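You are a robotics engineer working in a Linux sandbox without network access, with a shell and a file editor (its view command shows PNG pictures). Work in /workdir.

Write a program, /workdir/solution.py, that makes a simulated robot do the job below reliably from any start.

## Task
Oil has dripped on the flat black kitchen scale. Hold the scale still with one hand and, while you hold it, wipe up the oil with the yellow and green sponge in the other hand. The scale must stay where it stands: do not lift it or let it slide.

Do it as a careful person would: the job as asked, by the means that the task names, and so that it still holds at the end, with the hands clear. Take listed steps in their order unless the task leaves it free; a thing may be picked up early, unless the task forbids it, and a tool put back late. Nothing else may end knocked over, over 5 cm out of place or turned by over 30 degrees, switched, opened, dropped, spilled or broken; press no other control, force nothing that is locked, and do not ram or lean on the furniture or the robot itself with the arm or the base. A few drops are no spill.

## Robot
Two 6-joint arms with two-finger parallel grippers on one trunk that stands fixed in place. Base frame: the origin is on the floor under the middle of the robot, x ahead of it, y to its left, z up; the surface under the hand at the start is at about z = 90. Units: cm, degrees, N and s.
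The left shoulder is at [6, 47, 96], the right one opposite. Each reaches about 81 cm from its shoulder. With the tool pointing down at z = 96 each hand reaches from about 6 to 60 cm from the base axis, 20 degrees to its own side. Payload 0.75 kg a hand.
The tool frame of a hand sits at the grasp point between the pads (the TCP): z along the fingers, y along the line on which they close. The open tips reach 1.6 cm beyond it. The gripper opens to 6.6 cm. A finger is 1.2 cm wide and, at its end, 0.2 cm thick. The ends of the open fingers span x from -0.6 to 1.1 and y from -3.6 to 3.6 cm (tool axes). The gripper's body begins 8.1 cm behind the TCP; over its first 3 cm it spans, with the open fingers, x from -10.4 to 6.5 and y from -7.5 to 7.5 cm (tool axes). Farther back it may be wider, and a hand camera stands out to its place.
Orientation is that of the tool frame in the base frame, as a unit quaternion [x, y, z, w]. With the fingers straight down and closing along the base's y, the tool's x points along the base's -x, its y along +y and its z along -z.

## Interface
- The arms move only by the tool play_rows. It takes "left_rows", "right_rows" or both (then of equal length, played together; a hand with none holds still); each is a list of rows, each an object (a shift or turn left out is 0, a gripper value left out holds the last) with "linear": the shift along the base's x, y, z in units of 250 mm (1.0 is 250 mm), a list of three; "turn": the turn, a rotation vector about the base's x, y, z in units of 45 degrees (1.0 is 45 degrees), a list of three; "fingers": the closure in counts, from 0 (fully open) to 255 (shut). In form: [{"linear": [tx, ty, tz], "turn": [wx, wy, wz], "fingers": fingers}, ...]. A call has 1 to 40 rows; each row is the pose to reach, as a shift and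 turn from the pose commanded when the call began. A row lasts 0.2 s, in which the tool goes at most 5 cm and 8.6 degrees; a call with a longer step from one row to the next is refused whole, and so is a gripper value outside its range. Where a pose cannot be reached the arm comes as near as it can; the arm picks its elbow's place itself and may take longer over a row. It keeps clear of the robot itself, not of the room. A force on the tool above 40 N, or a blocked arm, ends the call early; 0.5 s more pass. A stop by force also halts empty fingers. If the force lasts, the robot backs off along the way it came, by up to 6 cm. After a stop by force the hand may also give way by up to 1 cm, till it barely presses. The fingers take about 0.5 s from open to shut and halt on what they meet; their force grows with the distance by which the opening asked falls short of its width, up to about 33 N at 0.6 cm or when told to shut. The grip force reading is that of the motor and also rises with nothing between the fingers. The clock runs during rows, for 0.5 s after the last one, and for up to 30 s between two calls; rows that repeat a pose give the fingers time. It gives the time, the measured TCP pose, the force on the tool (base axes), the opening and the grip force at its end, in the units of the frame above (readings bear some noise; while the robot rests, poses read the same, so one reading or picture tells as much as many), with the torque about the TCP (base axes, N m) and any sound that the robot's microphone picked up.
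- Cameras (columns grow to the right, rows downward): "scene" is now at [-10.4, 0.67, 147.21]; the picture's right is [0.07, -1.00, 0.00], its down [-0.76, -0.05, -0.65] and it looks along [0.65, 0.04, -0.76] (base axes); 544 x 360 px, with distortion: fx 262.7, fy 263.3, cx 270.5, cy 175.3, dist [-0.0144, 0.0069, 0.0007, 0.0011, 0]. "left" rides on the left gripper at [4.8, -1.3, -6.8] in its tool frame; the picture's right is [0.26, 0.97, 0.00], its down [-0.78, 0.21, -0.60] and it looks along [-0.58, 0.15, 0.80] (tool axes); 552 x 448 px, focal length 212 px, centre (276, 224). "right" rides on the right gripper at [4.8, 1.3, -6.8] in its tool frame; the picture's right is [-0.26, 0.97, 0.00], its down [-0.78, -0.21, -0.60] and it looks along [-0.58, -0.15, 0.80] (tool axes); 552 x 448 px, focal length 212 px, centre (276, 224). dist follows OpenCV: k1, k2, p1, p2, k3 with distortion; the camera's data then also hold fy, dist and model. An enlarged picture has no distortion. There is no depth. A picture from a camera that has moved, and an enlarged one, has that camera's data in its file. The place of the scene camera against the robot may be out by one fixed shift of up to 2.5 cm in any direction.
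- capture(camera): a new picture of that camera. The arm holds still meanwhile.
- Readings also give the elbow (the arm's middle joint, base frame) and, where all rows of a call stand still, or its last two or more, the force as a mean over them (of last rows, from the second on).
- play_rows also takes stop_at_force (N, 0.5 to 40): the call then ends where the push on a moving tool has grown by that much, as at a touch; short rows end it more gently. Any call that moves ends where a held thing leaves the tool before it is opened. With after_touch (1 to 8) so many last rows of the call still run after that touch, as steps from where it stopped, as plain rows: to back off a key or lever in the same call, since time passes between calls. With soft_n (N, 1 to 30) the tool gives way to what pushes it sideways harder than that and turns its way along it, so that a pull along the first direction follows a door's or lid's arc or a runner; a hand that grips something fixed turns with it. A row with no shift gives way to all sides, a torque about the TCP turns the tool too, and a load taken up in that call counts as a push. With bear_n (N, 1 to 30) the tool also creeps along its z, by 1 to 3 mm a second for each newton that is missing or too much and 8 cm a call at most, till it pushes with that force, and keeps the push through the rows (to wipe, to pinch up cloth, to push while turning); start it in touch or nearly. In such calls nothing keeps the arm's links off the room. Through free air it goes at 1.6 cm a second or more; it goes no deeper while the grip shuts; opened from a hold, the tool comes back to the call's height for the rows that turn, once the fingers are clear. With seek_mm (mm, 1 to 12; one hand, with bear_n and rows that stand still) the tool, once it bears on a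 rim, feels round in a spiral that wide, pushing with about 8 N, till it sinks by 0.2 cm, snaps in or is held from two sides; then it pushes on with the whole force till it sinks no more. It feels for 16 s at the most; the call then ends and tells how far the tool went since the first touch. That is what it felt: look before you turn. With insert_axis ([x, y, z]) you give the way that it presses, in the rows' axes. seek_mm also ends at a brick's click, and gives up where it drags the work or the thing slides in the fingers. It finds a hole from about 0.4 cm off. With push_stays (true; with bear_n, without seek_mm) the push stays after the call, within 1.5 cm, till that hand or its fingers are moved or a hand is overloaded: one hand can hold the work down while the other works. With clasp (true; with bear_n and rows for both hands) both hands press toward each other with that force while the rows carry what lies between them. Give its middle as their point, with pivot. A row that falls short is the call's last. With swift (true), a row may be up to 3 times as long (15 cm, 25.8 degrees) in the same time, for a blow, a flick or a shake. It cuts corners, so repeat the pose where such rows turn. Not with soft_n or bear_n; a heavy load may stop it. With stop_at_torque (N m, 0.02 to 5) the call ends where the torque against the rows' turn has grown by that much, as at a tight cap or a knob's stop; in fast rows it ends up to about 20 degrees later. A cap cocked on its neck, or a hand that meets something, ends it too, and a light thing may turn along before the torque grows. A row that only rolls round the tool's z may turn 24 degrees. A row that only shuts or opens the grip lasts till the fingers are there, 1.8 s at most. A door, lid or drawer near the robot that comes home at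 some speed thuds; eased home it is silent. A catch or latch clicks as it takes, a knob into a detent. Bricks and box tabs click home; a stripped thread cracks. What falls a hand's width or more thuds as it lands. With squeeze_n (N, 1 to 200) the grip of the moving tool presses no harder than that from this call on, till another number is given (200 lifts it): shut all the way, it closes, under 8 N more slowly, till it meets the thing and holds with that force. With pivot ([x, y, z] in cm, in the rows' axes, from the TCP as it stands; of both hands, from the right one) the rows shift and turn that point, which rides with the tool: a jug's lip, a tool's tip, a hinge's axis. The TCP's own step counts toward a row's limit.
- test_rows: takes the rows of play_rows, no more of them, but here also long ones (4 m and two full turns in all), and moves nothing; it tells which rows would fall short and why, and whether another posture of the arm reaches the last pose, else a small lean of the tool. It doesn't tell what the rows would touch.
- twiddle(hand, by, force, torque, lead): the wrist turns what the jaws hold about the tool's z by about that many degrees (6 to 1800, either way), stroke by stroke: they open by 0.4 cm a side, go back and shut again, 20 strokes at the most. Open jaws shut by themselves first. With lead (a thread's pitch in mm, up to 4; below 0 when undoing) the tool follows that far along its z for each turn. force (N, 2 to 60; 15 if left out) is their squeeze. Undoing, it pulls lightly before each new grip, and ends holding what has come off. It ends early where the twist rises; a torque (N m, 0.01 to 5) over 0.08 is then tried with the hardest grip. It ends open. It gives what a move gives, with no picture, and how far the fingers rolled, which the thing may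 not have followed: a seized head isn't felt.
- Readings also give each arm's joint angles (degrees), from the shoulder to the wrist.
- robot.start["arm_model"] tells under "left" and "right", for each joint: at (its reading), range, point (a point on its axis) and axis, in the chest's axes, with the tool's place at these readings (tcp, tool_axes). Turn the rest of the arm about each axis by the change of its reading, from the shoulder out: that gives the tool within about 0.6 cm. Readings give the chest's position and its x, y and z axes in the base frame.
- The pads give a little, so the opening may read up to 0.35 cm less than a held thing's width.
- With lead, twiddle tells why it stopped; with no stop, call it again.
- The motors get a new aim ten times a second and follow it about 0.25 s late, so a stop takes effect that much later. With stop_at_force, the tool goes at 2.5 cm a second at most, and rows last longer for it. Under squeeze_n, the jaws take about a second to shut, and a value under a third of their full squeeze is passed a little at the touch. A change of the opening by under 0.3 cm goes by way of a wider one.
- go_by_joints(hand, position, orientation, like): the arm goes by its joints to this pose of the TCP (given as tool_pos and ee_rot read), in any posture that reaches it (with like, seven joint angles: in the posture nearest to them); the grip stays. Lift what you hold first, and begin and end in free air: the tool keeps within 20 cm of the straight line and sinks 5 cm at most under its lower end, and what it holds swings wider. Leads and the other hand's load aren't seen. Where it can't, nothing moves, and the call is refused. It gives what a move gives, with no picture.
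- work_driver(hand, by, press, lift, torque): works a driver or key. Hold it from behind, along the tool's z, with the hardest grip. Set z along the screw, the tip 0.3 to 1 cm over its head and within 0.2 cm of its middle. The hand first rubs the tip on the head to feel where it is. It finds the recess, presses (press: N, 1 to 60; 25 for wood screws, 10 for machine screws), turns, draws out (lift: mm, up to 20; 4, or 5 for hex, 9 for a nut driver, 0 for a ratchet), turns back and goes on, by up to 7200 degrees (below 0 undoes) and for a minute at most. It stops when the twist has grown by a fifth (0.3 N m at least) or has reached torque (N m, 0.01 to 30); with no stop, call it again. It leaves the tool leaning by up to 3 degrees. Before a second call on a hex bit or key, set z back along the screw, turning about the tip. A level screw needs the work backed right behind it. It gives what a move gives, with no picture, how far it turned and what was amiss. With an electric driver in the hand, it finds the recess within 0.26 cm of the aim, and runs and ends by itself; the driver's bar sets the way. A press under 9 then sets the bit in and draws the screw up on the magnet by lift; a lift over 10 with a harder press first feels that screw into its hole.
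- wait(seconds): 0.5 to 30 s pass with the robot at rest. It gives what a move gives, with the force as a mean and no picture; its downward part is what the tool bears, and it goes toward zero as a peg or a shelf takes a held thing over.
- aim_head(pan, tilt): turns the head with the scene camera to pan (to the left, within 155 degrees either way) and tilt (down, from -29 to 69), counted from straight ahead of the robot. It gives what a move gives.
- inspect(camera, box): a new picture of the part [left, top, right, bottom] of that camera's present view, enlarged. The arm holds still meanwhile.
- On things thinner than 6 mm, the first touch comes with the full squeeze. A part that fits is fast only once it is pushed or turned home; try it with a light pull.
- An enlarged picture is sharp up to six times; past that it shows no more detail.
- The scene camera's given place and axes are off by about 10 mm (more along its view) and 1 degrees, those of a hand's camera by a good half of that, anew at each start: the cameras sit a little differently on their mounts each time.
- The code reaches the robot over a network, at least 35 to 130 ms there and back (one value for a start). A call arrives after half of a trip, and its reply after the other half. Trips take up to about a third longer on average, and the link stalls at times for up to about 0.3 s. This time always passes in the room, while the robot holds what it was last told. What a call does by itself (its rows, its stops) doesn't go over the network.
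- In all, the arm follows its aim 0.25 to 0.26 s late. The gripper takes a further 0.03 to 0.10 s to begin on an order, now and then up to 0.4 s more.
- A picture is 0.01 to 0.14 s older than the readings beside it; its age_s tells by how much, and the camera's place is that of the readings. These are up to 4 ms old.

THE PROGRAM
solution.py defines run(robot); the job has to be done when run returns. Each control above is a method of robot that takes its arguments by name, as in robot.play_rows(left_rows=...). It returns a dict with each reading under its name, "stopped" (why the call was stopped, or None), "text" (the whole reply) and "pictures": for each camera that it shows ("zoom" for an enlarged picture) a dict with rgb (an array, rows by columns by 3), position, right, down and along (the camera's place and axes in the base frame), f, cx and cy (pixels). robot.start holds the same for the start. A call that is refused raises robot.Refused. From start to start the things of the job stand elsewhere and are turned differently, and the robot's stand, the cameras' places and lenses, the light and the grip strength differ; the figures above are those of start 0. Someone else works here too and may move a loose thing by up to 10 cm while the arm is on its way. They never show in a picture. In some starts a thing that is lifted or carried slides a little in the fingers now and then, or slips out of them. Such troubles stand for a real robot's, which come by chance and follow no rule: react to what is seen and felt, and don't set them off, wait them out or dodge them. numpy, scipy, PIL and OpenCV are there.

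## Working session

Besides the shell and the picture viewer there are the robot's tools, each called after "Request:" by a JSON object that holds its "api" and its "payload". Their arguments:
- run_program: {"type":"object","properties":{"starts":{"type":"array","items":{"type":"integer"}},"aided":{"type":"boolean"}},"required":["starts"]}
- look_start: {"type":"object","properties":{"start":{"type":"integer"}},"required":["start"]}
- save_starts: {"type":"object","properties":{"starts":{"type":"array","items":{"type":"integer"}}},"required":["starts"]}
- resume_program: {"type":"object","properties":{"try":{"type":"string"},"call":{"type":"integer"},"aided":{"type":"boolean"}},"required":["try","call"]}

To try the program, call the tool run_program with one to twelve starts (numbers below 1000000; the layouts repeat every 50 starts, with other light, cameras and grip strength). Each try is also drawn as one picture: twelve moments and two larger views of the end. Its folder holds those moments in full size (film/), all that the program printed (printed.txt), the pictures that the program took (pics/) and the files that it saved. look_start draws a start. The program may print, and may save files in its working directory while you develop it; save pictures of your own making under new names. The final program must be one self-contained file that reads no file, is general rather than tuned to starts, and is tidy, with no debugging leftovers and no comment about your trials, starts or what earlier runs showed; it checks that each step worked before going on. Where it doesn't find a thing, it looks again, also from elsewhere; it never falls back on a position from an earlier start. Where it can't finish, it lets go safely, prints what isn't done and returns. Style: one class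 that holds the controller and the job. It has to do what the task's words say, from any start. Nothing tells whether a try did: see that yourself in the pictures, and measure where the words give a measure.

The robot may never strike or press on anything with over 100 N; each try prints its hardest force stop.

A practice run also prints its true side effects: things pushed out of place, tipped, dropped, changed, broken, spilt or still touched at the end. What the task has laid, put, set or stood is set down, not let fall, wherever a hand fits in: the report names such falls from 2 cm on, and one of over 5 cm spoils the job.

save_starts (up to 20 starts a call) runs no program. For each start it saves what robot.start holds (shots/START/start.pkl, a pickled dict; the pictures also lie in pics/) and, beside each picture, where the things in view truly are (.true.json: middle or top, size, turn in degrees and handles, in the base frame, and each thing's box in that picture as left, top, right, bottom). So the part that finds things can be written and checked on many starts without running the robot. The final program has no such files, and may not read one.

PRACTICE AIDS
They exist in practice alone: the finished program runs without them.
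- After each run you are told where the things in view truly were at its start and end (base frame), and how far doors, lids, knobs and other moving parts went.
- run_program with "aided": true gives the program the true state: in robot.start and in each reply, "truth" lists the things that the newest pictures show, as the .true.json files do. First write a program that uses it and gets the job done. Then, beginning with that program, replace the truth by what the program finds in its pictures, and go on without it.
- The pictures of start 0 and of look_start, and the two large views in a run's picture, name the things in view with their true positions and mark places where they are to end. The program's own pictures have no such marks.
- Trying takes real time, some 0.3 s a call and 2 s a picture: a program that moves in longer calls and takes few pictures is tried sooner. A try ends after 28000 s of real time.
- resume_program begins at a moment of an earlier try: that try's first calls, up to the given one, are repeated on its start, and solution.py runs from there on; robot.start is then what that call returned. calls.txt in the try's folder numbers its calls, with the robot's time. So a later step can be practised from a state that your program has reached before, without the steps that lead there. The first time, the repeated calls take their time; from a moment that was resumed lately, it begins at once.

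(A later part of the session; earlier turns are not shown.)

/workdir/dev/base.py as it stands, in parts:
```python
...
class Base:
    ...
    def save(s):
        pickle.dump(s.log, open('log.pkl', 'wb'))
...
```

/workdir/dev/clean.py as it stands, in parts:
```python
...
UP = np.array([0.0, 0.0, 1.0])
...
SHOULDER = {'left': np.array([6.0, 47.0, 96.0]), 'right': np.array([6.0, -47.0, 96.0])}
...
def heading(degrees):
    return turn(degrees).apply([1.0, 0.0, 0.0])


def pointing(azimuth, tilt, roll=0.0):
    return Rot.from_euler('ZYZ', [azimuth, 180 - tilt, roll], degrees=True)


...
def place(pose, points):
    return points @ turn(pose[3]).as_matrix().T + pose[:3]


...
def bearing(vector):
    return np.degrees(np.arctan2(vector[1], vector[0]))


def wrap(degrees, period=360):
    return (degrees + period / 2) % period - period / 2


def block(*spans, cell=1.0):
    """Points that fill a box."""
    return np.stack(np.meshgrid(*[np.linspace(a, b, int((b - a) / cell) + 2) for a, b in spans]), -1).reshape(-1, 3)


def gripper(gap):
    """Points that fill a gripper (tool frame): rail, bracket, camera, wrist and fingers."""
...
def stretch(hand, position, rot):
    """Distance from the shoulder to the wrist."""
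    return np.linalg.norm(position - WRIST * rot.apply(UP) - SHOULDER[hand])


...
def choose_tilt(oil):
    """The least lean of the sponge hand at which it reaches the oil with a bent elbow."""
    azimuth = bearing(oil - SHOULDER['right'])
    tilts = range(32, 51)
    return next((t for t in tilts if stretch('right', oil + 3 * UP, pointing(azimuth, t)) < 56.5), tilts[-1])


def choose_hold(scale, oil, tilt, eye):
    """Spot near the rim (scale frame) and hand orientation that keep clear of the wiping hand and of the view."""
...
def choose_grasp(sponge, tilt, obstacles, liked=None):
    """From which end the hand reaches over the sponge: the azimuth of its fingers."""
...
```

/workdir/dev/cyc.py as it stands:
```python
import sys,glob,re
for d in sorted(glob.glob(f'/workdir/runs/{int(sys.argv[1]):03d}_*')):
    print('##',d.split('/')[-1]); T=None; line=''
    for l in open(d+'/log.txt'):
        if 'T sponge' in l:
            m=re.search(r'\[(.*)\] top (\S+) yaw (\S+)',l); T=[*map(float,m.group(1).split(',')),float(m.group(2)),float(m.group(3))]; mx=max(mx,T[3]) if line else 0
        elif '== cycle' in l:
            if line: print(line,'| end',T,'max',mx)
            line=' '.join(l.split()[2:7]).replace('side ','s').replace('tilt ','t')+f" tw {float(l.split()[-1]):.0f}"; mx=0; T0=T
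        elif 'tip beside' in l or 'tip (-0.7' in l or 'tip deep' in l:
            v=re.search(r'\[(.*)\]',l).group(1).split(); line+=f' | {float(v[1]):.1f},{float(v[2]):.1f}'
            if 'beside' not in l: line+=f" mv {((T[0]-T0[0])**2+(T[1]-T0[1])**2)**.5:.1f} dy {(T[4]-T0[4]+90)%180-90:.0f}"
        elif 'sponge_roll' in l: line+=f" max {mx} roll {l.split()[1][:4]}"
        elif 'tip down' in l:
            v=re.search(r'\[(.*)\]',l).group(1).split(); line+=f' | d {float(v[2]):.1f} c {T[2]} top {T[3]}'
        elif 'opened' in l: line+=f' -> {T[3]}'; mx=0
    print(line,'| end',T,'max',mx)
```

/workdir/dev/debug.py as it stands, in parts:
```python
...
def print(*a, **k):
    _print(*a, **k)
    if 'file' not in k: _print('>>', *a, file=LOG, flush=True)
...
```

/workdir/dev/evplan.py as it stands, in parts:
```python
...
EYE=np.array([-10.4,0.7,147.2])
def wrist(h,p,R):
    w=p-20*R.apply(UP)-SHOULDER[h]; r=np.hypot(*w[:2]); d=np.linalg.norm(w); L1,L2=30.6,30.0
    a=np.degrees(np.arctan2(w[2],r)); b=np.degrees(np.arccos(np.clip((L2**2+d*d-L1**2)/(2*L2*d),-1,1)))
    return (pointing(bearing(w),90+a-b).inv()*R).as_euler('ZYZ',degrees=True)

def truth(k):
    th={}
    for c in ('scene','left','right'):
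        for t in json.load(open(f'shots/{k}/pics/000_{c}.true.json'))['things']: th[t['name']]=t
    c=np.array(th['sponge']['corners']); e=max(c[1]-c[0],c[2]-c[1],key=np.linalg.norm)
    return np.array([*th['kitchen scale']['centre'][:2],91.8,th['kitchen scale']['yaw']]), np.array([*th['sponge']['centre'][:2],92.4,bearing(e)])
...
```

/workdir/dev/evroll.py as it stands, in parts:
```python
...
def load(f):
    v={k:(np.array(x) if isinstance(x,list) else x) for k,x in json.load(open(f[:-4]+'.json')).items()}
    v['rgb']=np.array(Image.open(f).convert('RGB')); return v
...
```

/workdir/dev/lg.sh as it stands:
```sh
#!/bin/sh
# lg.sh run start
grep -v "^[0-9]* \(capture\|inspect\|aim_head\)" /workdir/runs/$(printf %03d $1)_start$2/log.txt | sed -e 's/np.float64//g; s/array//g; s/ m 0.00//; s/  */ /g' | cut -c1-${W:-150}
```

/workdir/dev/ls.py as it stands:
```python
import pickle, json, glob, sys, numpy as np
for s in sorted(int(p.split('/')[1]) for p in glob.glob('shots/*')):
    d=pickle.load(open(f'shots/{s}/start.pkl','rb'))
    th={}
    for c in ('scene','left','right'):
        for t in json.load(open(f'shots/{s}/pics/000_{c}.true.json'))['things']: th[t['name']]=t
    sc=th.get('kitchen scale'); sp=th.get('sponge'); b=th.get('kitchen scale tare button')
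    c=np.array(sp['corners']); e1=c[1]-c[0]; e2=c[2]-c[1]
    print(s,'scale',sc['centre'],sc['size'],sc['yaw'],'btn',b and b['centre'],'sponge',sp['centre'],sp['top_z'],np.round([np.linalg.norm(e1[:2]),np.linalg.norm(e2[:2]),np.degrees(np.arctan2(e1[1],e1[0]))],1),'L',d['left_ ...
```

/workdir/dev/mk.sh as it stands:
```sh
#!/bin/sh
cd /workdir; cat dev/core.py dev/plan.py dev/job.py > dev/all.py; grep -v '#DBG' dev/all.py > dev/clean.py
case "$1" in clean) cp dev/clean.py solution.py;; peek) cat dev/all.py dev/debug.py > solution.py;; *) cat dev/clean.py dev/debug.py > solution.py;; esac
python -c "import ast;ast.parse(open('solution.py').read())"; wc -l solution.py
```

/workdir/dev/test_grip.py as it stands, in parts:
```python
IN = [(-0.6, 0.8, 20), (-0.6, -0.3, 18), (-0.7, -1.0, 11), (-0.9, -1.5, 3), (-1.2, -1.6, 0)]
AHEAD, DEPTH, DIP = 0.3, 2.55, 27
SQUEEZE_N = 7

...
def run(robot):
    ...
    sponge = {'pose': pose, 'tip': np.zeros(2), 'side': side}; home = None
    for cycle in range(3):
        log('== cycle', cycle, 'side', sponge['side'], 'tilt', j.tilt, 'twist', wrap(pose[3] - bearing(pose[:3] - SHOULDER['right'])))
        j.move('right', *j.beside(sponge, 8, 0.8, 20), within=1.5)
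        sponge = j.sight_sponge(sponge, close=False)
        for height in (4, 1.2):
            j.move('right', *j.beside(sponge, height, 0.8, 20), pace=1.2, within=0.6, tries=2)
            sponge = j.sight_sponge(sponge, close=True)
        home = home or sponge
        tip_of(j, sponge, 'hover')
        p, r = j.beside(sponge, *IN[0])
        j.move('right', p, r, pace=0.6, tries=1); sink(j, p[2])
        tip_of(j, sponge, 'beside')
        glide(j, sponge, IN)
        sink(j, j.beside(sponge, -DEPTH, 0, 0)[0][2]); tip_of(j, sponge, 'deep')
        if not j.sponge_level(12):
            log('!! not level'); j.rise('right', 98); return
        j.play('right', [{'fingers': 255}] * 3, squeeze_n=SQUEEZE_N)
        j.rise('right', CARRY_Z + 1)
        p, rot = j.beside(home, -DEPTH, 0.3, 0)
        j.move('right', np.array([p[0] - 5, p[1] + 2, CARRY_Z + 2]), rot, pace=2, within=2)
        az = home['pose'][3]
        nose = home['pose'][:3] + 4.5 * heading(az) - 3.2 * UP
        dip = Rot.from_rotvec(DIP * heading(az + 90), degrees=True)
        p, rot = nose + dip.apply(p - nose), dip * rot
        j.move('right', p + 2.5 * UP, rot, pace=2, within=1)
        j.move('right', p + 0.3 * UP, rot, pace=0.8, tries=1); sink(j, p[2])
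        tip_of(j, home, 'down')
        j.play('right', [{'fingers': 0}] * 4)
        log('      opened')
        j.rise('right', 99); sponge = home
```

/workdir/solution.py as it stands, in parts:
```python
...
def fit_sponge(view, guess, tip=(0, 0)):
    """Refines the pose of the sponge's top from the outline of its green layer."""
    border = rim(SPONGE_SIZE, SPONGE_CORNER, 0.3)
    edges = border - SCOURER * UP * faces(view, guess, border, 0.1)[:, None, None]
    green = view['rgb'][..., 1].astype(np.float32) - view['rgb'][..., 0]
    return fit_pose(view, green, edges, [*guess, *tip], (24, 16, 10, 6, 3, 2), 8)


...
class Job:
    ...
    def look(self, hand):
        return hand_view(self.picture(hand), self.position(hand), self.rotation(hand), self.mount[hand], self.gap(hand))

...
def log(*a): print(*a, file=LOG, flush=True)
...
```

```bash
cd /workdir; python dev/cyc.py 16; W=120 dev/lg.sh 16 29 | sed -n '/tip deep/,/== cycle/p' | head -n 30; W=120 dev/lg.sh 16 23 | sed -n '/tip deep/,/== cycle/p' | head -n 28
```

```text
## 016_start2
0 s-1 t32 tw -41 | 0.9,-0.7 | -0.7,-1.2 mv 0.8 dy 1 | -1.4,-2.4 mv 1.7 dy 4 max 93.2 roll -3.2 | d -0.6 c 93.2 top 96.5 -> 93.2 | end [47.0, -19.3, 91.6, 93.2, -4.0] max 0
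1 s-1 t32 tw -41 | 0.7,-0.6 | -0.6,-1.3 mv 0.8 dy -1 | -1.4,-2.3 mv 1.7 dy 3 max 93.2 roll -1.9 | d -0.5 c 93.2 top 96.5 -> 93.2 | end [47.5, -20.0, 94.2, 96.9, -14.0] max 96.9
2 s-1 t32 tw -41 | 1.0,-0.7 | -0.4,-1.3 mv 0.4 dy -2 | -1.3,-2.4 mv 0.8 dy 2 max 93.2 roll -4.0 | d -0.5 c 93.4 top 96.7 -> 93.2 | end [47.1, -19.3, 91.6, 93.2, -3.0] max 93.2
## 016_start23
0 s-1 t50 tw -47 | 0.7,-0.4 | -0.9,-1.0 mv 0.9 dy 2 | -1.7,-2.3 mv 1.9 dy 4 max 93.2 roll 2.15 | d -0.5 c 93.5 top 96.9 -> 93.2 | end [42.5, -20.7, 91.6, 93.2, -6.0] max 93.2
1 s-1 t50 tw -47 | 0.4,-0.6 | -1.0,-1.2 mv 1.1 dy 0 | -1.8,-2.3 mv 2.1 dy 3 max 93.2 roll 2.73 | d -0.5 c 93.3 top 96.7 -> 93.2 | end [42.5, -20.7, 91.6, 93.2, -9.0] max 93.2
2 s-1 t50 tw -47 | 0.6,-0.5 | -0.9,-1.1 mv 0.9 dy 0 | -1.7,-2.5 mv 1.9 dy 3 max 93.2 roll 2.87 | d -0.7 c 93.3 top 96.6 -> 93.2 | end [42.6, -20.0, 95.7, 98.0, -15.0] max 98.0
## 016_start29
0 s1 t32 tw 28 | 0.8,-0.6 | -0.7,-1.3 mv 0.1 dy -1 | -1.7,-2.4 mv 1.1 dy -4 max 93.2 roll 6.21 | d -0.5 c 93.5 top 97.0 -> 93.2 | end [26.4, -22.5, 91.6, 93.2, 74.0] max 0
1 s1 t32 tw 28 | 1.0,-0.5 | -0.6,-1.2 mv 0.0 dy 0 | -1.5,-2.3 mv 0.6 dy -4 max 93.2 roll 5.53 | d -0.6 c 93.6 top 97.1 -> 93.2 | end [26.8, -22.5, 91.6, 93.2, 78.0] max 0
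2 s1 t32 tw 28 | 0.8,-0.5 | -0.7,-1.2 mv 0.1 dy 0 | -1.5,-2.4 mv 0.9 dy -3 max 93.2 roll 4.72 | d -0.6 c 93.6 top 97.0 -> 93.2 | end [26.8, -22.7, 91.6, 93.2, 78.0] max 0
## 016_start7
0 s-1 t32 tw -43 | 0.9,-0.7 | -0.6,-1.2 mv 0.5 dy 0 | -1.4,-2.4 mv 1.4 dy 5 max 93.2 roll -5.7 | d -0.6 c 93.5 top 96.9 -> 93.2 | end [41.4, -10.9, 91.6, 93.2, 9.0] max 0
1 s-1 t32 tw -43 | 0.8,-0.6 | -0.6,-1.2 mv 0.5 dy 2 | -1.5,-2.4 mv 1.5 dy 7 max 93.2 roll -9.2 | d -0.5 c 93.7 top 97.1 -> 93.2 | end [41.3, -10.7, 91.6, 93.2, 9.0] max 0
2 s-1 t32 tw -43 | 0.9,-0.6 | -0.7,-1.1 mv 0.6 dy 0 | -1.5,-2.4 mv 1.4 dy 5 max 93.2 roll -5.3 | d -0.6 c 93.5 top 97.0 -> 96.6 | end [42.9, -10.8, 97.0, 100.4, -3.0] max 100.4
 tip deep [ 0.37 -1.66 -2.36] B z -2.35
 sponge_roll 6.211232137311441
24 30.0 r [ 28.26 -21.85 93.36] st 28.3 F [-0.6, 0.0, 4.2] gap 4.64 4.7 - 
 T sponge [28.3, -22.2, 91.6] top 93.3 yaw 77
25 32.0 move<rise r [ 27.95 -22.09 96.06] st 30.1 F [3.5, 1.7, -8.6] gap 4.19 4.5 - 
 T sponge [27.9, -22.7, 93.9] top 95.9 yaw 75
26 33.0 move<rise r [ 28.35 -21.83 97.29] st 30.6 F [0.8, 0.9, -10.4] gap 4.19 4.3 - 
 T sponge [28.3, -22.3, 95.1] top 97.0 yaw 77
27 34.6 move r [ 21.78 -19.32 99.05] st 29.0 F [10.9, 10.2, 2.5] gap 4.19 4.7 - 
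 T sponge [21.9, -20.1, 96.7] top 98.6 yaw 75
28 36.5 move r [ 26.3 -20.4 97.92] st 37.7 F [-7.5, -11.3, -6.1] gap 4.19 5.2 - 
 T sponge [26.3, -22.3, 96.2] top 99.6 yaw 76
29 38.1 move r [ 26.84 -19.77 95.69] st 37.4 F [0.0, 0.9, 6.2] gap 4.19 4.9 - 
 T sponge [26.9, -21.8, 94.0] top 97.5 yaw 75
30 39.5 r [ 26.91 -19.73 95.22] st 37.2 F [-0.2, 1.3, 8.0] gap 4.19 4.7 - 
 T sponge [26.9, -21.7, 93.5] top 97.0 yaw 76
 tip down [ 1.35 0.08 -0.51] B z -0.5
31 41.1 r [ 26.87 -19.75 95.05] st 37.2 F [-0.8, -1.5, 5.5] gap 6.59 0.0 - 
 T sponge [26.4, -22.5, 91.6] top 93.2 yaw 74
 opened
32 42.6 move<rise r [ 26.7 -19.91 97.32] st 38.9 F [0.1, 0.1, -10.1] gap 6.59 0.1 - 
33 43.8 move<rise r [ 26.92 -19.67 99.11] st 39.5 F [1.1, 1.3, -9.8] gap 6.59 0.0 - 
== cycle 1 side 1 tilt 32 twist 27.759247880266173
 tip deep [ 0.34 -1.46 -2.33] B z -2.32
 sponge_roll 5.533529466811586
49 64.5 r [ 27.14 -22.01 93.34] st 26.8 F [-0.6, 0.2, 8.4] gap 4.86 4.2 - 
 T sponge [27.0, -22.6, 91.6] top 93.2 yaw 71
50 65.9 move<rise r [ 26.96 -22.22 96.1 ] st 29.0 F [0.0, 2.1, -10.5] gap 4.54 4.3 - 
 T sponge [26.8, -23.0, 94.0] top 95.9 yaw 72
51 66.9 move<rise r [ 27.08 -22.19 97.35] st 29.0 F [1.2, 2.9, -7.1] gap 4.54 4.4 - 
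 tip deep [ 0.58 -1.72 -2.34] B z -2.34
 sponge_roll 2.1548961378020124
24 28.0 r [ 42.95 -19.04 92.39] st 39.8 F [-2.8, -2.3, 4.5] gap 5.18 4.4 - 
 T sponge [43.0, -17.9, 91.6] top 93.2 yaw -7
25 30.1 move<rise r [ 42.73 -19.18 95.38] st 41.0 F [0.9, -0.1, -10.7] gap 5.04 4.5 - 
 T sponge [42.8, -18.2, 94.4] top 96.3 yaw -8
26 31.3 move<rise r [ 42.99 -19.01 97.34] st 41.3 F [0.7, -0.1, -8.4] gap 5.04 3.8 - 
 T sponge [43.1, -18.0, 96.4] top 98.2 yaw -8
27 32.7 move r [ 37.46 -18.44 99.18] st 39.4 F [8.8, 13.5, -1.8] gap 5.04 4.8 - 
 T sponge [37.6, -17.4, 98.3] top 100.0 yaw -7
28 34.4 move r [ 43.24 -21.74 97.82] st 45.0 F [-12.0, -9.9, -5.4] gap 5.04 4.2 - 
 T sponge [43.0, -21.1, 96.7] top 100.2 yaw -10
29 35.4 move r [ 43.67 -21.49 96.69] st 45.4 F [-12.0, -11.3, -3.3] gap 5.04 4.5 - 
 T sponge [43.4, -20.9, 95.6] top 99.1 yaw -10
30 36.8 move r [ 43.8 -21.27 95.24] st 44.7 F [1.7, 1.8, 7.5] gap 5.04 4.6 - 
 T sponge [43.5, -20.6, 94.1] top 97.6 yaw -10
31 38.1 r [ 43.82 -21.23 94.57] st 44.5 F [0.7, 1.4, 5.9] gap 5.04 4.6 - 
 T sponge [43.5, -20.6, 93.5] top 96.9 yaw -10
 tip down [ 1.14 0.16 -0.47] B z -0.5
32 39.7 r [ 43.78 -21.22 94.32] st 44.3 F [1.1, 0.7, 5.1] gap 6.59 0.0 - 
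 T sponge [42.6, -20.6, 91.6] top 93.2 yaw -6
 opened
33 41.3 move<rise r [ 43.71 -21.26 97.13] st 46.2 F [-0.6, -1.3, -8.8] gap 6.59 0.1 - 
 T sponge [42.5, -20.7, 91.6] top 93.2 yaw -6
34 42.5 move<rise r [ 43.76 -21.06 98.77] st 46.4 F [0.2, -0.1, -9.1] gap 6.59 0.1 - 
== cycle 1 side -1 tilt 50 twist -46.63020910417663
 tip deep [ 0.49 -1.81 -2.34] B z -2.31
 sponge_roll 2.7345808285816133
```

```bash
cd /workdir; python - <<'EOF'
import json
for k in (0,):
  for t in json.load(open(f'shots/{k}/pics/000_scene.true.json'))['things']:
    if 'pan' in t['name'] or 'blender' in t['name']: print(t)
EOF
cat dev/clear.py | head -40; W=130 dev/lg.sh 15 0 | grep " r \[" | sed -n '2,32p'
```

```text
import sys; sys.path.insert(0,'dev')
from core import *
from scipy.spatial import cKDTree
def box(x,y,z,s=0.8): return np.stack(np.meshgrid(*[np.linspace(a,b,int((b-a)/s)+2) for a,b in (x,y,z)]),-1).reshape(-1,3)
def body(gap,side):
    P=[box((-3,2.8),(-7.5,7.5),(-11.1,-8.1)),box((-11.2,-3),(-2.2,2.2),(-13,-8.8)),box((3,6.5),(side*1.3-1.4,side*1.3+1.4),(-8.3,-5.3)),box((-4,4),(-4,4),(-24,-11),1.3)]
    for z in np.arange(-8,1.7,0.6):
        w=min(3.3,0.3+0.55*(1.6-z)); h=min(1.9,0.6+0.25*(1.6-z))
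        for sg in(1,-1): P.append(box((-h,h),(gap/2,gap/2+w),(z,z))*[1,sg,1])
    return np.concatenate(P)
SH={'l':np.array([6,47,96.]),'r':np.array([6,-47,96.])}
bearing=lambda v: np.degrees(np.arctan2(v[1],v[0]))
stretch=lambda h,p,R: np.linalg.norm(p-20*R.apply(UP)-SH[h])
BL,BR=body(0,-1),body(3.2,1)
sp=box((-4.2,4.2),(-3,3),(0,3.2))
for pref in (60,75,90):
  for lt in (32,):
    rows=[]
    for c in ((42,-1),(43,5),(42,11),(49,10),(47,-1)):
        for yaw in range(0,360,10):
            pose=np.array([*c,91.8,yaw]); oil=place(pose,np.array([0,2.3,0]))
            spots=[place(pose,np.array([x,y,0])) for x,y in((-6.3,-8.8),(-6.3,8.8),(6.3,8.8))]
            s=max(spots,key=lambda s:(s-oil)@heading(pref))
            RL=pointing(bearing(s-SH['l'])-30,lt,180); pL=s-1.6*RL.apply(UP)
            tree=cKDTree(pL+RL.apply(BL))
            az=bearing(oil-SH['r']); t=next((t for t in range(25,48) if stretch('r',oil+4.8*UP+heading(az),pointing(az,t))<59.5),48)
            RR=pointing(az,t); d=9e9; ds=9e9
            for a in(-.8,.8):
                for b in(-4,-2,0,2,4):
                    for z in (2,4.8):
                        p=oil+a*heading(az)+b*heading(az+90)
                        d=min(d,tree.query(p+z*UP+RR.apply(BR))[0].min()); 
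                    ds=min(ds,tree.query(p+turn(az).apply(sp))[0].min())
            rows.append((d,ds,t,stretch('l',pL+14*UP,RL),(pL+RL.apply(BL))[:,0].max(),*c,yaw))
    r=np.array(rows); print(pref,lt,'min',r[:,:5].min(0).round(1),'max',r[:,:5].max(0).round(1),'pct',np.percentile(r[:,:2],[5,25],axis=0).round(1).tolist(),'worst',r[r[:,0].argmin()].round(1).tolist())
10 13.0 move r [ 47.42 -15.89 103.93] st 47.9 F [-14.9, -4.6, -2.4] gap 6.6 0.0 - 
12 14.9 move r [ 46.36 -11.71 101.08] st 46.7 F [1.1, -1.3, 5.1] gap 6.6 0.0 - 
14 16.6 move r [45.68 -9.06 97.47] st 46.4 F [-0.5, -1.0, 5.2] gap 6.6 0.2 - 
16 18.3 move r [45.58 -8.71 95.6 ] st 45.8 F [0.8, -0.5, 6.0] gap 6.6 0.1 - 
17 19.9 r [46.47 -8.47 95.06] st 47.1 F [-14.8, -6.7, -0.2] gap 6.6 0.2 - 
18 21.5 r [47.43 -8.26 94.61] st 49.5 F [-16.2, -7.8, -0.5] gap 6.6 0.2 - 
19 23.0 r [48.12 -8.17 93.99] st 51.8 F [-18.2, -9.0, -0.3] gap 6.6 0.1 - 
20 24.6 r [48.33 -7.99 93.59] st 52.6 F [-20.2, -9.6, 1.2] gap 6.6 0.1 - 
21 26.0 r [48.34 -7.99 93.39] st 52.6 F [0.8, -1.2, 4.6] gap 6.6 0.0 - 
23 30.7 r [48.37 -7.95 93.42] st 52.6 F [1.9, 0.9, 6.1] gap 3.38 7.3 - 
24 32.1 move<rise r [48.54 -8.07 95.34] st 53.7 F [-4.9, -1.4, -7.1] gap 2.85 8.1 - 
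25 33.4 move<rise r [48.55 -8.01 96.8 ] st 53.8 F [11.3, 6.7, -4.8] gap 2.51 9.0 - 
26 35.2 move r [42.04 -6.53 99.04] st 49.5 F [15.7, 10.4, -1.5] gap 2.29 9.5 - 
27 37.1 move r [46.29 -7.13 99.23] st 57.1 F [-15.0, -13.0, -4.6] gap 2.01 7.7 - 
28 38.2 move r [46.37 -6.96 97.54] st 57.2 F [-13.5, -12.5, -4.1] gap 1.43 6.5 - 
29 39.6 move r [46.57 -6.58 95.9 ] st 56.8 F [2.0, 1.4, 6.4] gap 0.43 12.3 - 
30 41.0 r [46.54 -6.57 95.15] st 56.6 F [2.6, 1.6, 6.9] gap 0.43 12.7 - 
31 43.2 r [46.51 -6.58 95.18] st 56.5 F [-4.4, -3.9, -2.2] gap 6.6 0.0 - 
32 44.6 move<rise r [46.53 -6.56 98.38] st 57.8 F [-19.8, -16.8, -7.6] gap 6.6 0.0 - 
33 46.5 move r [ 47.11 -14.78 102.67] st 47.5 F [17.3, 7.7, 0.8] gap 6.6 0.1 - 
34 47.5 move r [ 46.89 -15.01 104.29] st 47.3 F [13.7, 7.5, -0.9] gap 6.6 0.0 - 
36 49.4 move r [ 46.67 -10.72 101.35] st 45.2 F [8.8, 4.1, 1.5] gap 6.6 0.1 - 
37 50.4 move r [ 46.63 -10.52 101.51] st 45.3 F [-7.2, -3.9, 1.5] gap 6.6 0.0 - 
39 52.4 move r [46.72 -7.68 97.35] st 45.9 F [-11.7, -9.7, 0.8] gap 6.6 0.0 - 
41 54.1 move r [47.15 -7.16 96.01] st 45.8 F [1.6, 0.3, 5.7] gap 6.6 0.2 - 
42 55.5 r [47.12 -7.2 95.71] st 45.6 F [1.1, -0.7, 5.8] gap 6.6 0.0 - 
43 57.0 r [47.91 -7.26 95.07] st 46.5 F [-13.0, -7.2, 2.0] gap 6.6 0.0 - 
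44 58.6 r [48.95 -7.19 94.69] st 48.5 F [-14.5, -9.5, -0.1] gap 6.6 0.1 - 
45 60.2 r [49.74 -7.26 94.13] st 50.6 F [-15.8, -7.4, 0.4] gap 6.6 0.1 - 
46 61.8 r [49.92 -7.2 93.55] st 51.4 F [-17.5, -7.8, 0.0] gap 6.6 0.0 - 
47 63.2 r [49.93 -7.19 93.26] st 51.4 F [-12.6, -6.9, 2.2] gap 6.6 0.1 - 
```

View /workdir/runs/015_start0/film.png

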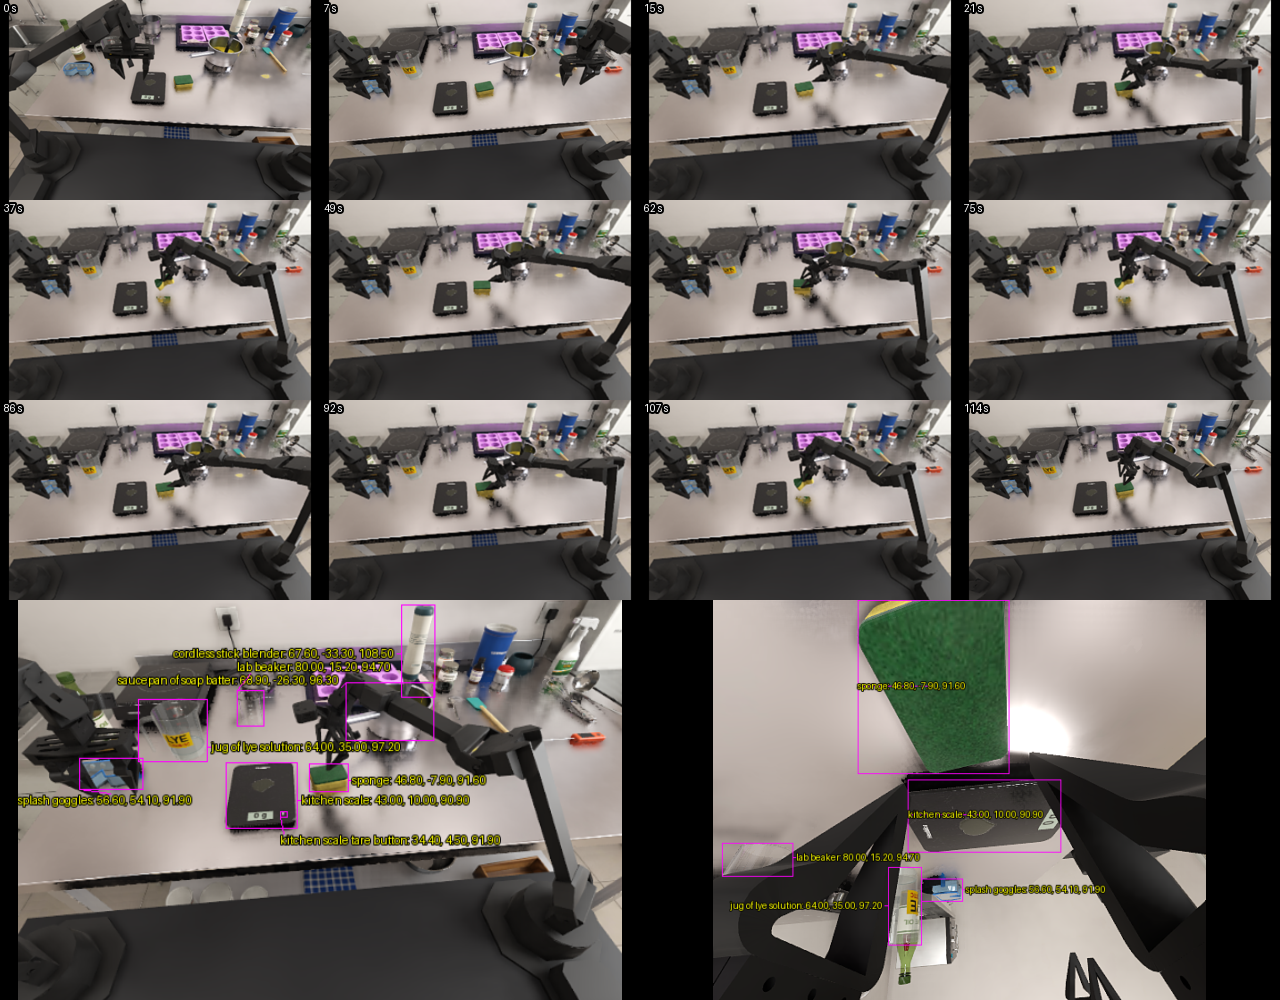

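```bash
cd /workdir; python - <<'EOF'
import json,glob
seen=0
for k in range(40):
  for f in glob.glob(f'shots/{k}/pics/*.true.json'):
    for t in json.load(open(f))['things']:
      if 'saucepan' in t['name'] and seen<3: print(k,t); seen+=1
EOF
python dev/ls.py | cut -c1-120; python - <<'EOF'
from PIL import Image
im=Image.open('/workdir/runs/015_start0/film/'+sorted(__import__('os').listdir('/workdir/runs/015_start0/film'))[1]); print(im.size, sorted(__import__('os').listdir('/workdir/runs/015_start0/film')))
EOF
```

```text
3 {'name': 'saucepan of soap batter', 'centre': [68.5, -36.4, 96.3], 'size': [34.4, 26.6, 12.6], 'yaw': -90.0, 'tilt': 0, 'foot_top_z': [90.0, 102.6], 'box': [387, 49, 506, 113]}
3 {'name': 'saucepan of soap batter', 'centre': [68.5, -36.4, 96.3], 'size': [34.4, 26.6, 12.6], 'yaw': -90.0, 'tilt': 0, 'foot_top_z': [90.0, 102.6], 'box': [170, 297, 367, 395]}
3 {'name': 'saucepan of soap batter', 'centre': [68.5, -36.4, 96.3], 'size': [34.4, 26.6, 12.6], 'yaw': -90.0, 'tilt': 0, 'foot_top_z': [90.0, 102.6], 'box': [0, 287, 26, 335]}
0 scale [43.0, 10.0, 90.9] [17.0, 22.0, 1.8] -90.0 btn [34.4, 4.5, 91.9] sponge [47.0, -7.9, 91.6] 93.2 [  9.    6.  100
1 scale [43.0, 10.0, 90.9] [17.0, 22.0, 1.8] -90.0 btn [34.4, 4.5, 91.9] sponge [42.6, -6.5, 91.6] 93.2 [  9.    6.  167
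2 scale [42.0, 3.3, 90.9] [17.0, 22.0, 1.8] -40.0 btn None sponge [46.9, -18.8, 91.6] 93.2 [  9.    5.9 173. ] L [27.96,
3 scale [43.0, 0.0, 90.9] [17.0, 22.0, 1.8] -90.0 btn [34.4, -5.5, 91.9] sponge [30.5, -15.8, 91.6] 93.2 [  6.    9.  15
4 scale [43.6, 4.4, 90.9] [17.0, 22.0, 1.8] -85.0 btn [35.5, -1.9, 91.9] sponge [34.5, -13.1, 91.6] 93.2 [  6.    8.9 15
5 scale [41.3, 9.6, 90.9] [17.0, 22.0, 1.8] -107.0 btn [31.5, 6.9, 91.9] sponge [44.9, -11.5, 91.6] 93.2 [  9.    6.  12
6 scale [41.6, 4.5, 90.9] [17.0, 22.0, 1.8] -17.0 btn [44.4, -5.3, 91.9] sponge [33.4, -15.6, 91.6] 93.2 [  9.1   6.  16
7 scale [42.8, 7.0, 90.9] [17.0, 22.0, 1.8] 168.0 btn [39.3, 16.6, 91.9] sponge [41.4, -10.7, 91.6] 93.2 [ 5.9  8.9 92.9
8 scale [44.5, 0.1, 90.9] [17.0, 22.0, 1.8] -121.0 btn [34.3, -0.2, 91.9] sponge [37.6, -24.1, 91.6] 93.2 [ 9.   6.  93.
9 scale [43.0, 5.0, 90.9] [17.0, 22.0, 1.8] -90.0 btn [34.4, -0.5, 91.9] sponge [29.0, -17.4, 91.6] 93.2 [  8.9   5.9 17
10 scale [48.0, 5.0, 90.9] [17.0, 22.0, 1.8] -90.0 btn [39.4, -0.5, 91.9] sponge [39.8, -15.8, 91.6] 93.2 [ 9.  6. 90.] 
11 scale [42.0, 11.1, 90.9] [17.0, 22.0, 1.8] -6.0 btn [46.5, 2.0, 91.9] sponge [33.8, -22.9, 91.6] 93.2 [  6.    9.  13
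12 scale [43.8, 5.3, 90.9] [17.0, 22.0, 1.8] 86.0 btn [52.7, 10.2, 91.9] sponge [38.5, -13.3, 91.6] 93.2 [  6.    8.9 16
13 scale [43.9, 10.1, 90.9] [17.0, 22.0, 1.8] 2.0 btn None sponge [46.7, -8.6, 91.6] 93.2 [  6.   9. 141.] L [30.91, 17.
14 scale [44.2, 8.9, 90.9] [17.0, 22.0, 1.8] -72.0 btn [37.7, 1.0, 91.9] sponge [29.5, -15.4, 91.6] 93.2 [  6.    8.9 11
15 scale [44.6, 4.1, 90.9] [17.0, 22.0, 1.8] -85.0 btn [36.5, -2.2, 91.9] sponge [46.9, -13.2, 91.6] 93.2 [ 5.9  8.9 94.
16 scale [43.1, -1.0, 90.9] [17.0, 22.0, 1.8] -150.0 btn [34.0, 3.7, 91.9] sponge [45.8, -24.6, 91.6] 93.2 [  9.    5.9 
17 scale [44.2, 5.0, 90.9] [17.0, 22.0, 1.8] 65.0 btn [54.3, 6.4, 91.9] sponge [39.9, -27.4, 91.6] 93.2 [  6.    9.  112
18 scale [42.9, 1.3, 90.9] [17.0, 22.0, 1.8] -9.0 btn None sponge [30.8, -23.0, 91.6] 93.2 [ 6.   9.  91.9] L [27.6, 9.1
19 scale [41.9, 4.0, 90.9] [17.0, 22.0, 1.8] 104.0 btn [48.9, 11.4, 91.9] sponge [27.7, -19.4, 91.6] 93.2 [  9.    6.  1
20 scale [43.9, 5.6, 90.9] [17.0, 22.0, 1.8] 71.0 btn [53.8, 8.0, 91.9] sponge [34.0, -26.9, 91.6] 93.2 [  6.    9.  178
21 scale [44.0, -1.1, 90.9] [17.0, 22.0, 1.8] -84.0 btn [36.0, -7.4, 91.9] sponge [40.1, -33.3, 91.6] 93.2 [  6.    9.  
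22 scale [42.0, 9.3, 90.9] [17.0, 22.0, 1.8] -106.0 btn [32.2, 6.3, 91.9] sponge [27.2, -9.2, 91.6] 93.2 [  6.    9.  16
23 scale [49.1, 10.5, 90.9] [17.0, 22.0, 1.8] 60.0 btn [59.3, 11.0, 91.9] sponge [42.4, -19.8, 91.6] 93.2 [  8.9   6.  1
24 scale [43.0, 5.0, 90.9] [17.0, 22.0, 1.8] -90.0 btn [34.4, -0.5, 91.9] sponge [44.9, -10.0, 91.6] 93.2 [  9.1   6.  1
25 scale [44.4, 5.6, 90.9] [17.0, 22.0, 1.8] -104.0 btn [34.7, 2.3, 91.9] sponge [45.8, -23.9, 91.6] 93.2 [  6.    8.9 1
26 scale [46.8, -0.4, 90.9] [17.0, 22.0, 1.8] -1.0 btn [52.2, -9.1, 91.9] sponge [39.0, -25.5, 91.6] 93.2 [  6.    9.1 1
27 scale [43.0, 5.0, 90.9] [17.0, 22.0, 1.8] -90.0 btn [34.4, -0.5, 91.9] sponge [40.7, -20.5, 91.6] 93.2 [  6.    9.  1
28 scale [43.0, 5.0, 90.9] [17.0, 22.0, 1.8] -90.0 btn [34.4, -0.5, 91.9] sponge [36.9, -26.7, 91.6] 93.2 [  9.    5.9 1
29 scale [41.6, -0.4, 90.9] [17.0, 22.0, 1.8] -51.0 btn [38.5, -10.1, 91.9] sponge [27.2, -22.3, 91.6] 93.2 [  6.    9. 
30 scale [43.4, 3.4, 90.9] [17.0, 22.0, 1.8] -179.0 btn [37.7, 11.9, 91.9] sponge [34.8, -19.4, 91.6] 93.2 [  6.    8.9 
31 scale [42.7, 9.3, 90.9] [17.0, 22.0, 1.8] -2.0 btn [47.9, 0.5, 91.9] sponge [43.9, -17.1, 91.6] 93.2 [  9.    6.  162
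32 scale [48.5, 10.0, 90.9] [17.0, 22.0, 1.8] 99.0 btn [56.2, 16.7, 91.9] sponge [45.0, -22.0, 91.6] 93.2 [  9.   6. 126
33 scale [49.1, 5.8, 90.9] [17.0, 22.0, 1.8] 3.0 btn [55.0, -2.6, 91.9] sponge [39.0, -16.7, 91.6] 93.2 [  6.    9.  161
34 scale [43.6, 5.6, 90.9] [17.0, 22.0, 1.8] 7.0 btn None sponge [40.2, -19.7, 91.6] 93.2 [ 8.9  6.1 97.8] L [26.87, 11.
35 scale [44.6, 11.0, 90.9] [17.0, 22.0, 1.8] 101.0 btn [52.0, 18.0, 91.9] sponge [41.7, -15.2, 91.6] 93.2 [  6.    9.  
36 scale [42.9, 6.9, 90.9] [17.0, 22.0, 1.8] -97.0 btn [33.7, 2.5, 91.9] sponge [37.8, -16.7, 91.6] 93.2 [  9.   6. 140.
37 scale [41.3, 5.6, 90.9] [17.0, 22.0, 1.8] 18.0 btn [49.2, -0.9, 91.9] sponge [40.6, -19.5, 91.6] 93.2 [  6.    9.  14
38 scale [43.2, 3.5, 90.9] [17.0, 22.0, 1.8] 171.0 btn [39.1, 12.8, 91.9] sponge [28.6, -19.8, 91.6] 93.2 [  9.    6.  1
39 scale [43.0, 5.0, 90.9] [17.0, 22.0, 1.8] -90.0 btn [34.4, -0.5, 91.9] sponge [38.6, -28.3, 91.6] 93.2 [  6.    9.  1
(640, 400) ['00_0s.png', '01_7s.png', '02_15s.png', '03_21s.png', '04_37s.png', '05_49s.png', '06_62s.png', '07_75s.png', '08_86s.png', '09_92s.png', '10_107s.png', '11_114s.png']
```

```bash
cd /workdir; python - <<'EOF'
from PIL import Image
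import glob,json
import numpy as np
exec(open('dev/core.py').read())
# triangulate the handle tip from two views in start 3
im=Image.open('runs/015_start0/film/01_7s.png').crop((300,20,560,200)).resize((1040,720),Image.LANCZOS); im.save('dev/t.png')
for k in range(0,40):
  for f in glob.glob(f'shots/{k}/pics/*.true.json'):
    t=[t for t in json.load(open(f))['things'] if 'saucepan' in t['name']]
    if t: print(k,t[0]['centre'][:2],end='; '); break
EOF
```

```text
3 [68.5, -36.4]; 9 [68.5, -31.5]; 16 [68.5, -36.4]; 17 [68.5, -31.4]; 18 [68.5, -36.5]; 21 [68.5, -36.5]; 24 [68.5, -31.4]; 27 [68.5, -31.4]; 28 [68.5, -31.4]; 29 [68.5, -36.5]; 30 [68.5, -31.4]; 39 [68.5, -31.5]; 
```

View /workdir/dev/t.png

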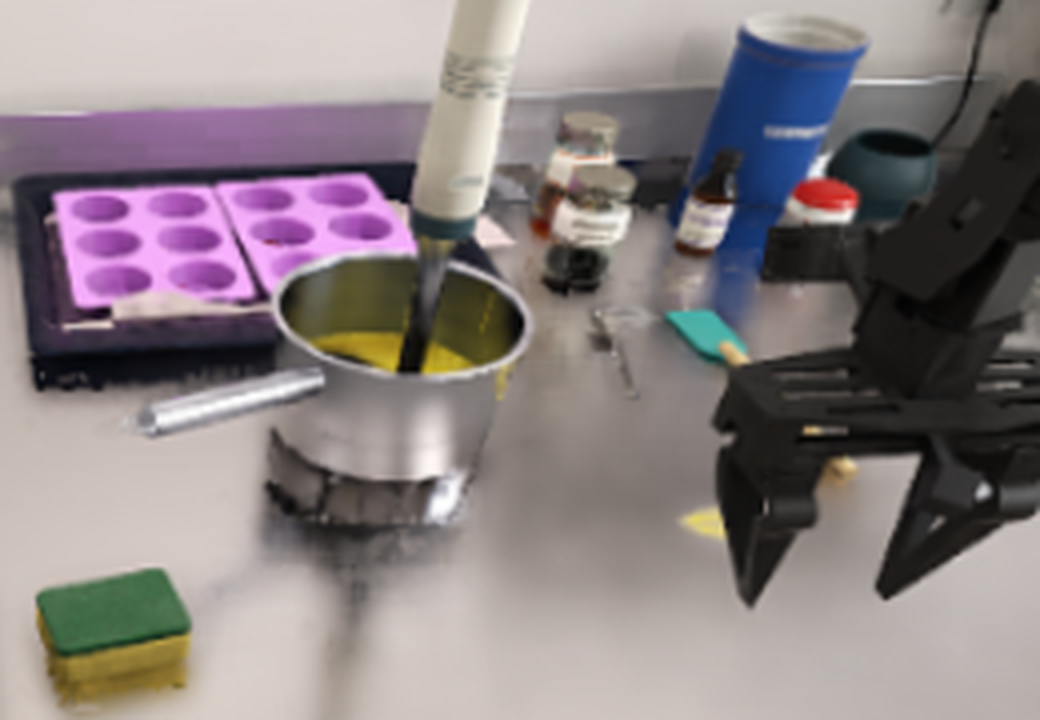

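```bash
cd /workdir; cat > dev/evpan.py <<'EOF'
exec(open('dev/evplan.py').read().split("if __name__")[0])
def pan(sc):
    dx=5*(sc[0]>47.5); dy=min((0,-5,-10),key=lambda d:abs(sc[1]-10-d))
    h=np.linspace([66.4,-25.8,100.5],[55.9,-10.2,101.8],40)
    body=np.array([[72+8.7*np.cos(a),-33.9+8.7*np.sin(a),z] for a in np.linspace(0,6.3,60) for z in range(90,103,2)])
    return cKDTree(np.r_[h,body]+[dx,dy,0])
def beside(sp,az,side,t,height,aside,roll):
    ahead,left=heading(az),heading(az+90)
    rot=Rot.from_rotvec(-side*roll*ahead,degrees=True)*pointing(az,t)
    back=0.9*np.tan(np.radians(t))*max(height-1.2,0)-0.3
    tip=np.array([*sp[:2],93.2])+side*(3+aside)*left+height*UP-back*ahead
    return tip-rot.apply([.62,side*3.3,1.6]),rot
G=gripper(6.6)
for k in range(40):
    sc,sp=truth(k); oil=place(sc,np.array([0,2.3,0])); t=choose_tilt(oil)
    spot,R=choose_hold(sc,oil,t,EYE); at=place(sc,spot); P=at-1.6*R.apply(UP)+R.apply(gripper(0))
    ob=cKDTree(np.concatenate([place(sc,block((-8.5,8.5),(-11,11),(0,0))),P]))
    sp[2]=93.2; a=choose_grasp(sp,t,ob); T=pan(sc); out=''
    for az in (a,a+180):
        side=1 if (SHOULDER['right']-sp[:3])@heading(az+90)>0 else -1
        poses=[beside(sp,az,side,t,*w) for w in ((8,.8,20),(1.2,.8,20),(-2.3,-1.6,0))]
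        p,r=poses[-1]; poses.append((p+4*UP,r))
        p,r=beside(sp,az,side,t,-2.3,.3,0); nose=np.array([*sp[:2],90])+4.5*heading(az); dip=Rot.from_rotvec(35*heading(az+90),degrees=True)
        poses.append((nose+dip.apply(p-nose),dip*r))
        cl=np.array([T.query(p+r.apply(G))[0].min()-1.1 for p,r in poses]); st=[stretch('right',p,r) for p,r in poses]
        if az==a: bad=cl.min()<5 or max(st)>57 or min(st)<25
        out+=f' | az {wrap(az):.0f} tw {wrap(az-bearing(sp[:3]-SHOULDER["right"])):.0f} cl {cl} st {min(st):.0f}-{max(st):.0f} J5 {max(abs(wrist("right",p,r)[1]) for p,r in poses):.0f}'
    if bad: print(k,sp[:2],t,out)
EOF
python dev/evpan.py
```

```text
0 [47.  -7.9] 46  | az 101 tw 57 cl [ 5.2  3.  -0.7 -0.9  0.7] st 47-59 J5 88 | az -79 tw -123 cl [10.1  5.9  5.8  4.5  0.8] st 61-70 J5 128
1 [42.6 -6.5] 46  | az -12 tw -60 cl [17.9 12.5 12.5 12.9  3.5] st 45-57 J5 83 | az 168 tw 120 cl [ 0.3  1.2 -0.5  0.8  6.8] st 59-67 J5 127
2 [ 46.9 -18.8] 32  | az -7 tw -42 cl [10.3  7.2  4.5  7.6  0.5] st 41-55 J5 88 | az 173 tw 138 cl [ 3.6  1.2 -0.6 -0.5  4.2] st 51-62 J5 131
5 [ 44.9 -11.5] 40  | az -56 tw -99 cl [10.8  7.6  6.6  5.3  1.7] st 53-60 J5 109 | az 124 tw 81 cl [ 6.3  4.6 -0.5 -0.6  3.3] st 48-56 J5 90
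7 [ 41.4 -10.7] 32  | az 3 tw -43 cl [15.6 11.  10.4 12.3  2.2] st 42-56 J5 90 | az -177 tw 137 cl [2.7 3.7 3.4 5.2 9.8] st 52-63 J5 130
11 [ 33.8 -22.9] 50  | az 50 tw 9 cl [29.8 23.  23.6 22.5 14.7] st 24-38 J5 52 | az -130 tw -171 cl [ 9.1 11.3  5.1  6.5 17.4] st 44-63 J5 157
13 [46.7 -8.6] 50  | az 52 tw 9 cl [11.3  6.3  6.6  5.1  1.5] st 38-56 J5 71 | az -128 tw -171 cl [ 5.3  2.9  0.6 -0.6  0.4] st 62-81 J5 152
15 [ 46.9 -13.2] 35  | az 4 tw -35 cl [10.7  8.   5.8  8.2  0.8] st 43-58 J5 92 | az -176 tw 145 cl [ 2.  -0.5 -0.1  0.3  3.6] st 55-68 J5 133
16 [ 45.8 -24.6] 32  | az -58 tw -87 cl [8.6 6.7 2.7 2.3 2.5] st 43-51 J5 85 | az 122 tw 93 cl [7.4 5.9 0.4 0.6 2.8] st 44-52 J5 88
24 [ 44.9 -10. ] 33  | az 101 tw 57 cl [ 6.6  5.4 -0.3 -0.5  6.3] st 45-58 J5 94 | az -79 tw -123 cl [11.4  8.6  6.5  6.7  1.9] st 55-64 J5 125
25 [ 45.8 -23.9] 36  | az 55 tw 25 cl [14.5 10.7  8.4  9.7  1.2] st 36-51 J5 78 | az -125 tw -155 cl [ 4.1  3.3 -0.1  1.4  7.3] st 48-64 J5 139
```

```bash
cd /workdir; python - <<'EOF'
s=open('dev/test_grip.py').read()
s=s.replace("AHEAD, DEPTH, DIP = 0.3, 2.55, 27\nSQUEEZE_N = 7","AHEAD, DEPTH, DIP = -0.9, 2.55, 30\nSQUEEZE_N = 9")
s=s.replace("        home = home or sponge\n","        home = home or {**sponge, 'pose': sponge['pose'] + [np.clip(np.clip(sponge['pose'][0], 31, 42) - sponge['pose'][0], -3.5, 3.5), 0, 0, 0]}\n")
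s=s.replace("p, rot = j.beside(home, -DEPTH, 0.3, 0)","p, rot = j.beside(home, -2.35, 0.3, 0)")
s=s.replace("        log('      opened')\n","        log('      opened')\n        fit_sponge(j.look('right'), home['pose'], home['tip'])\n")
open('dev/test_grip.py','w').write(s)
EOF
dev/mk.sh peek; cat dev/test_grip.py >> solution.py
```

```text
729 solution.py
```

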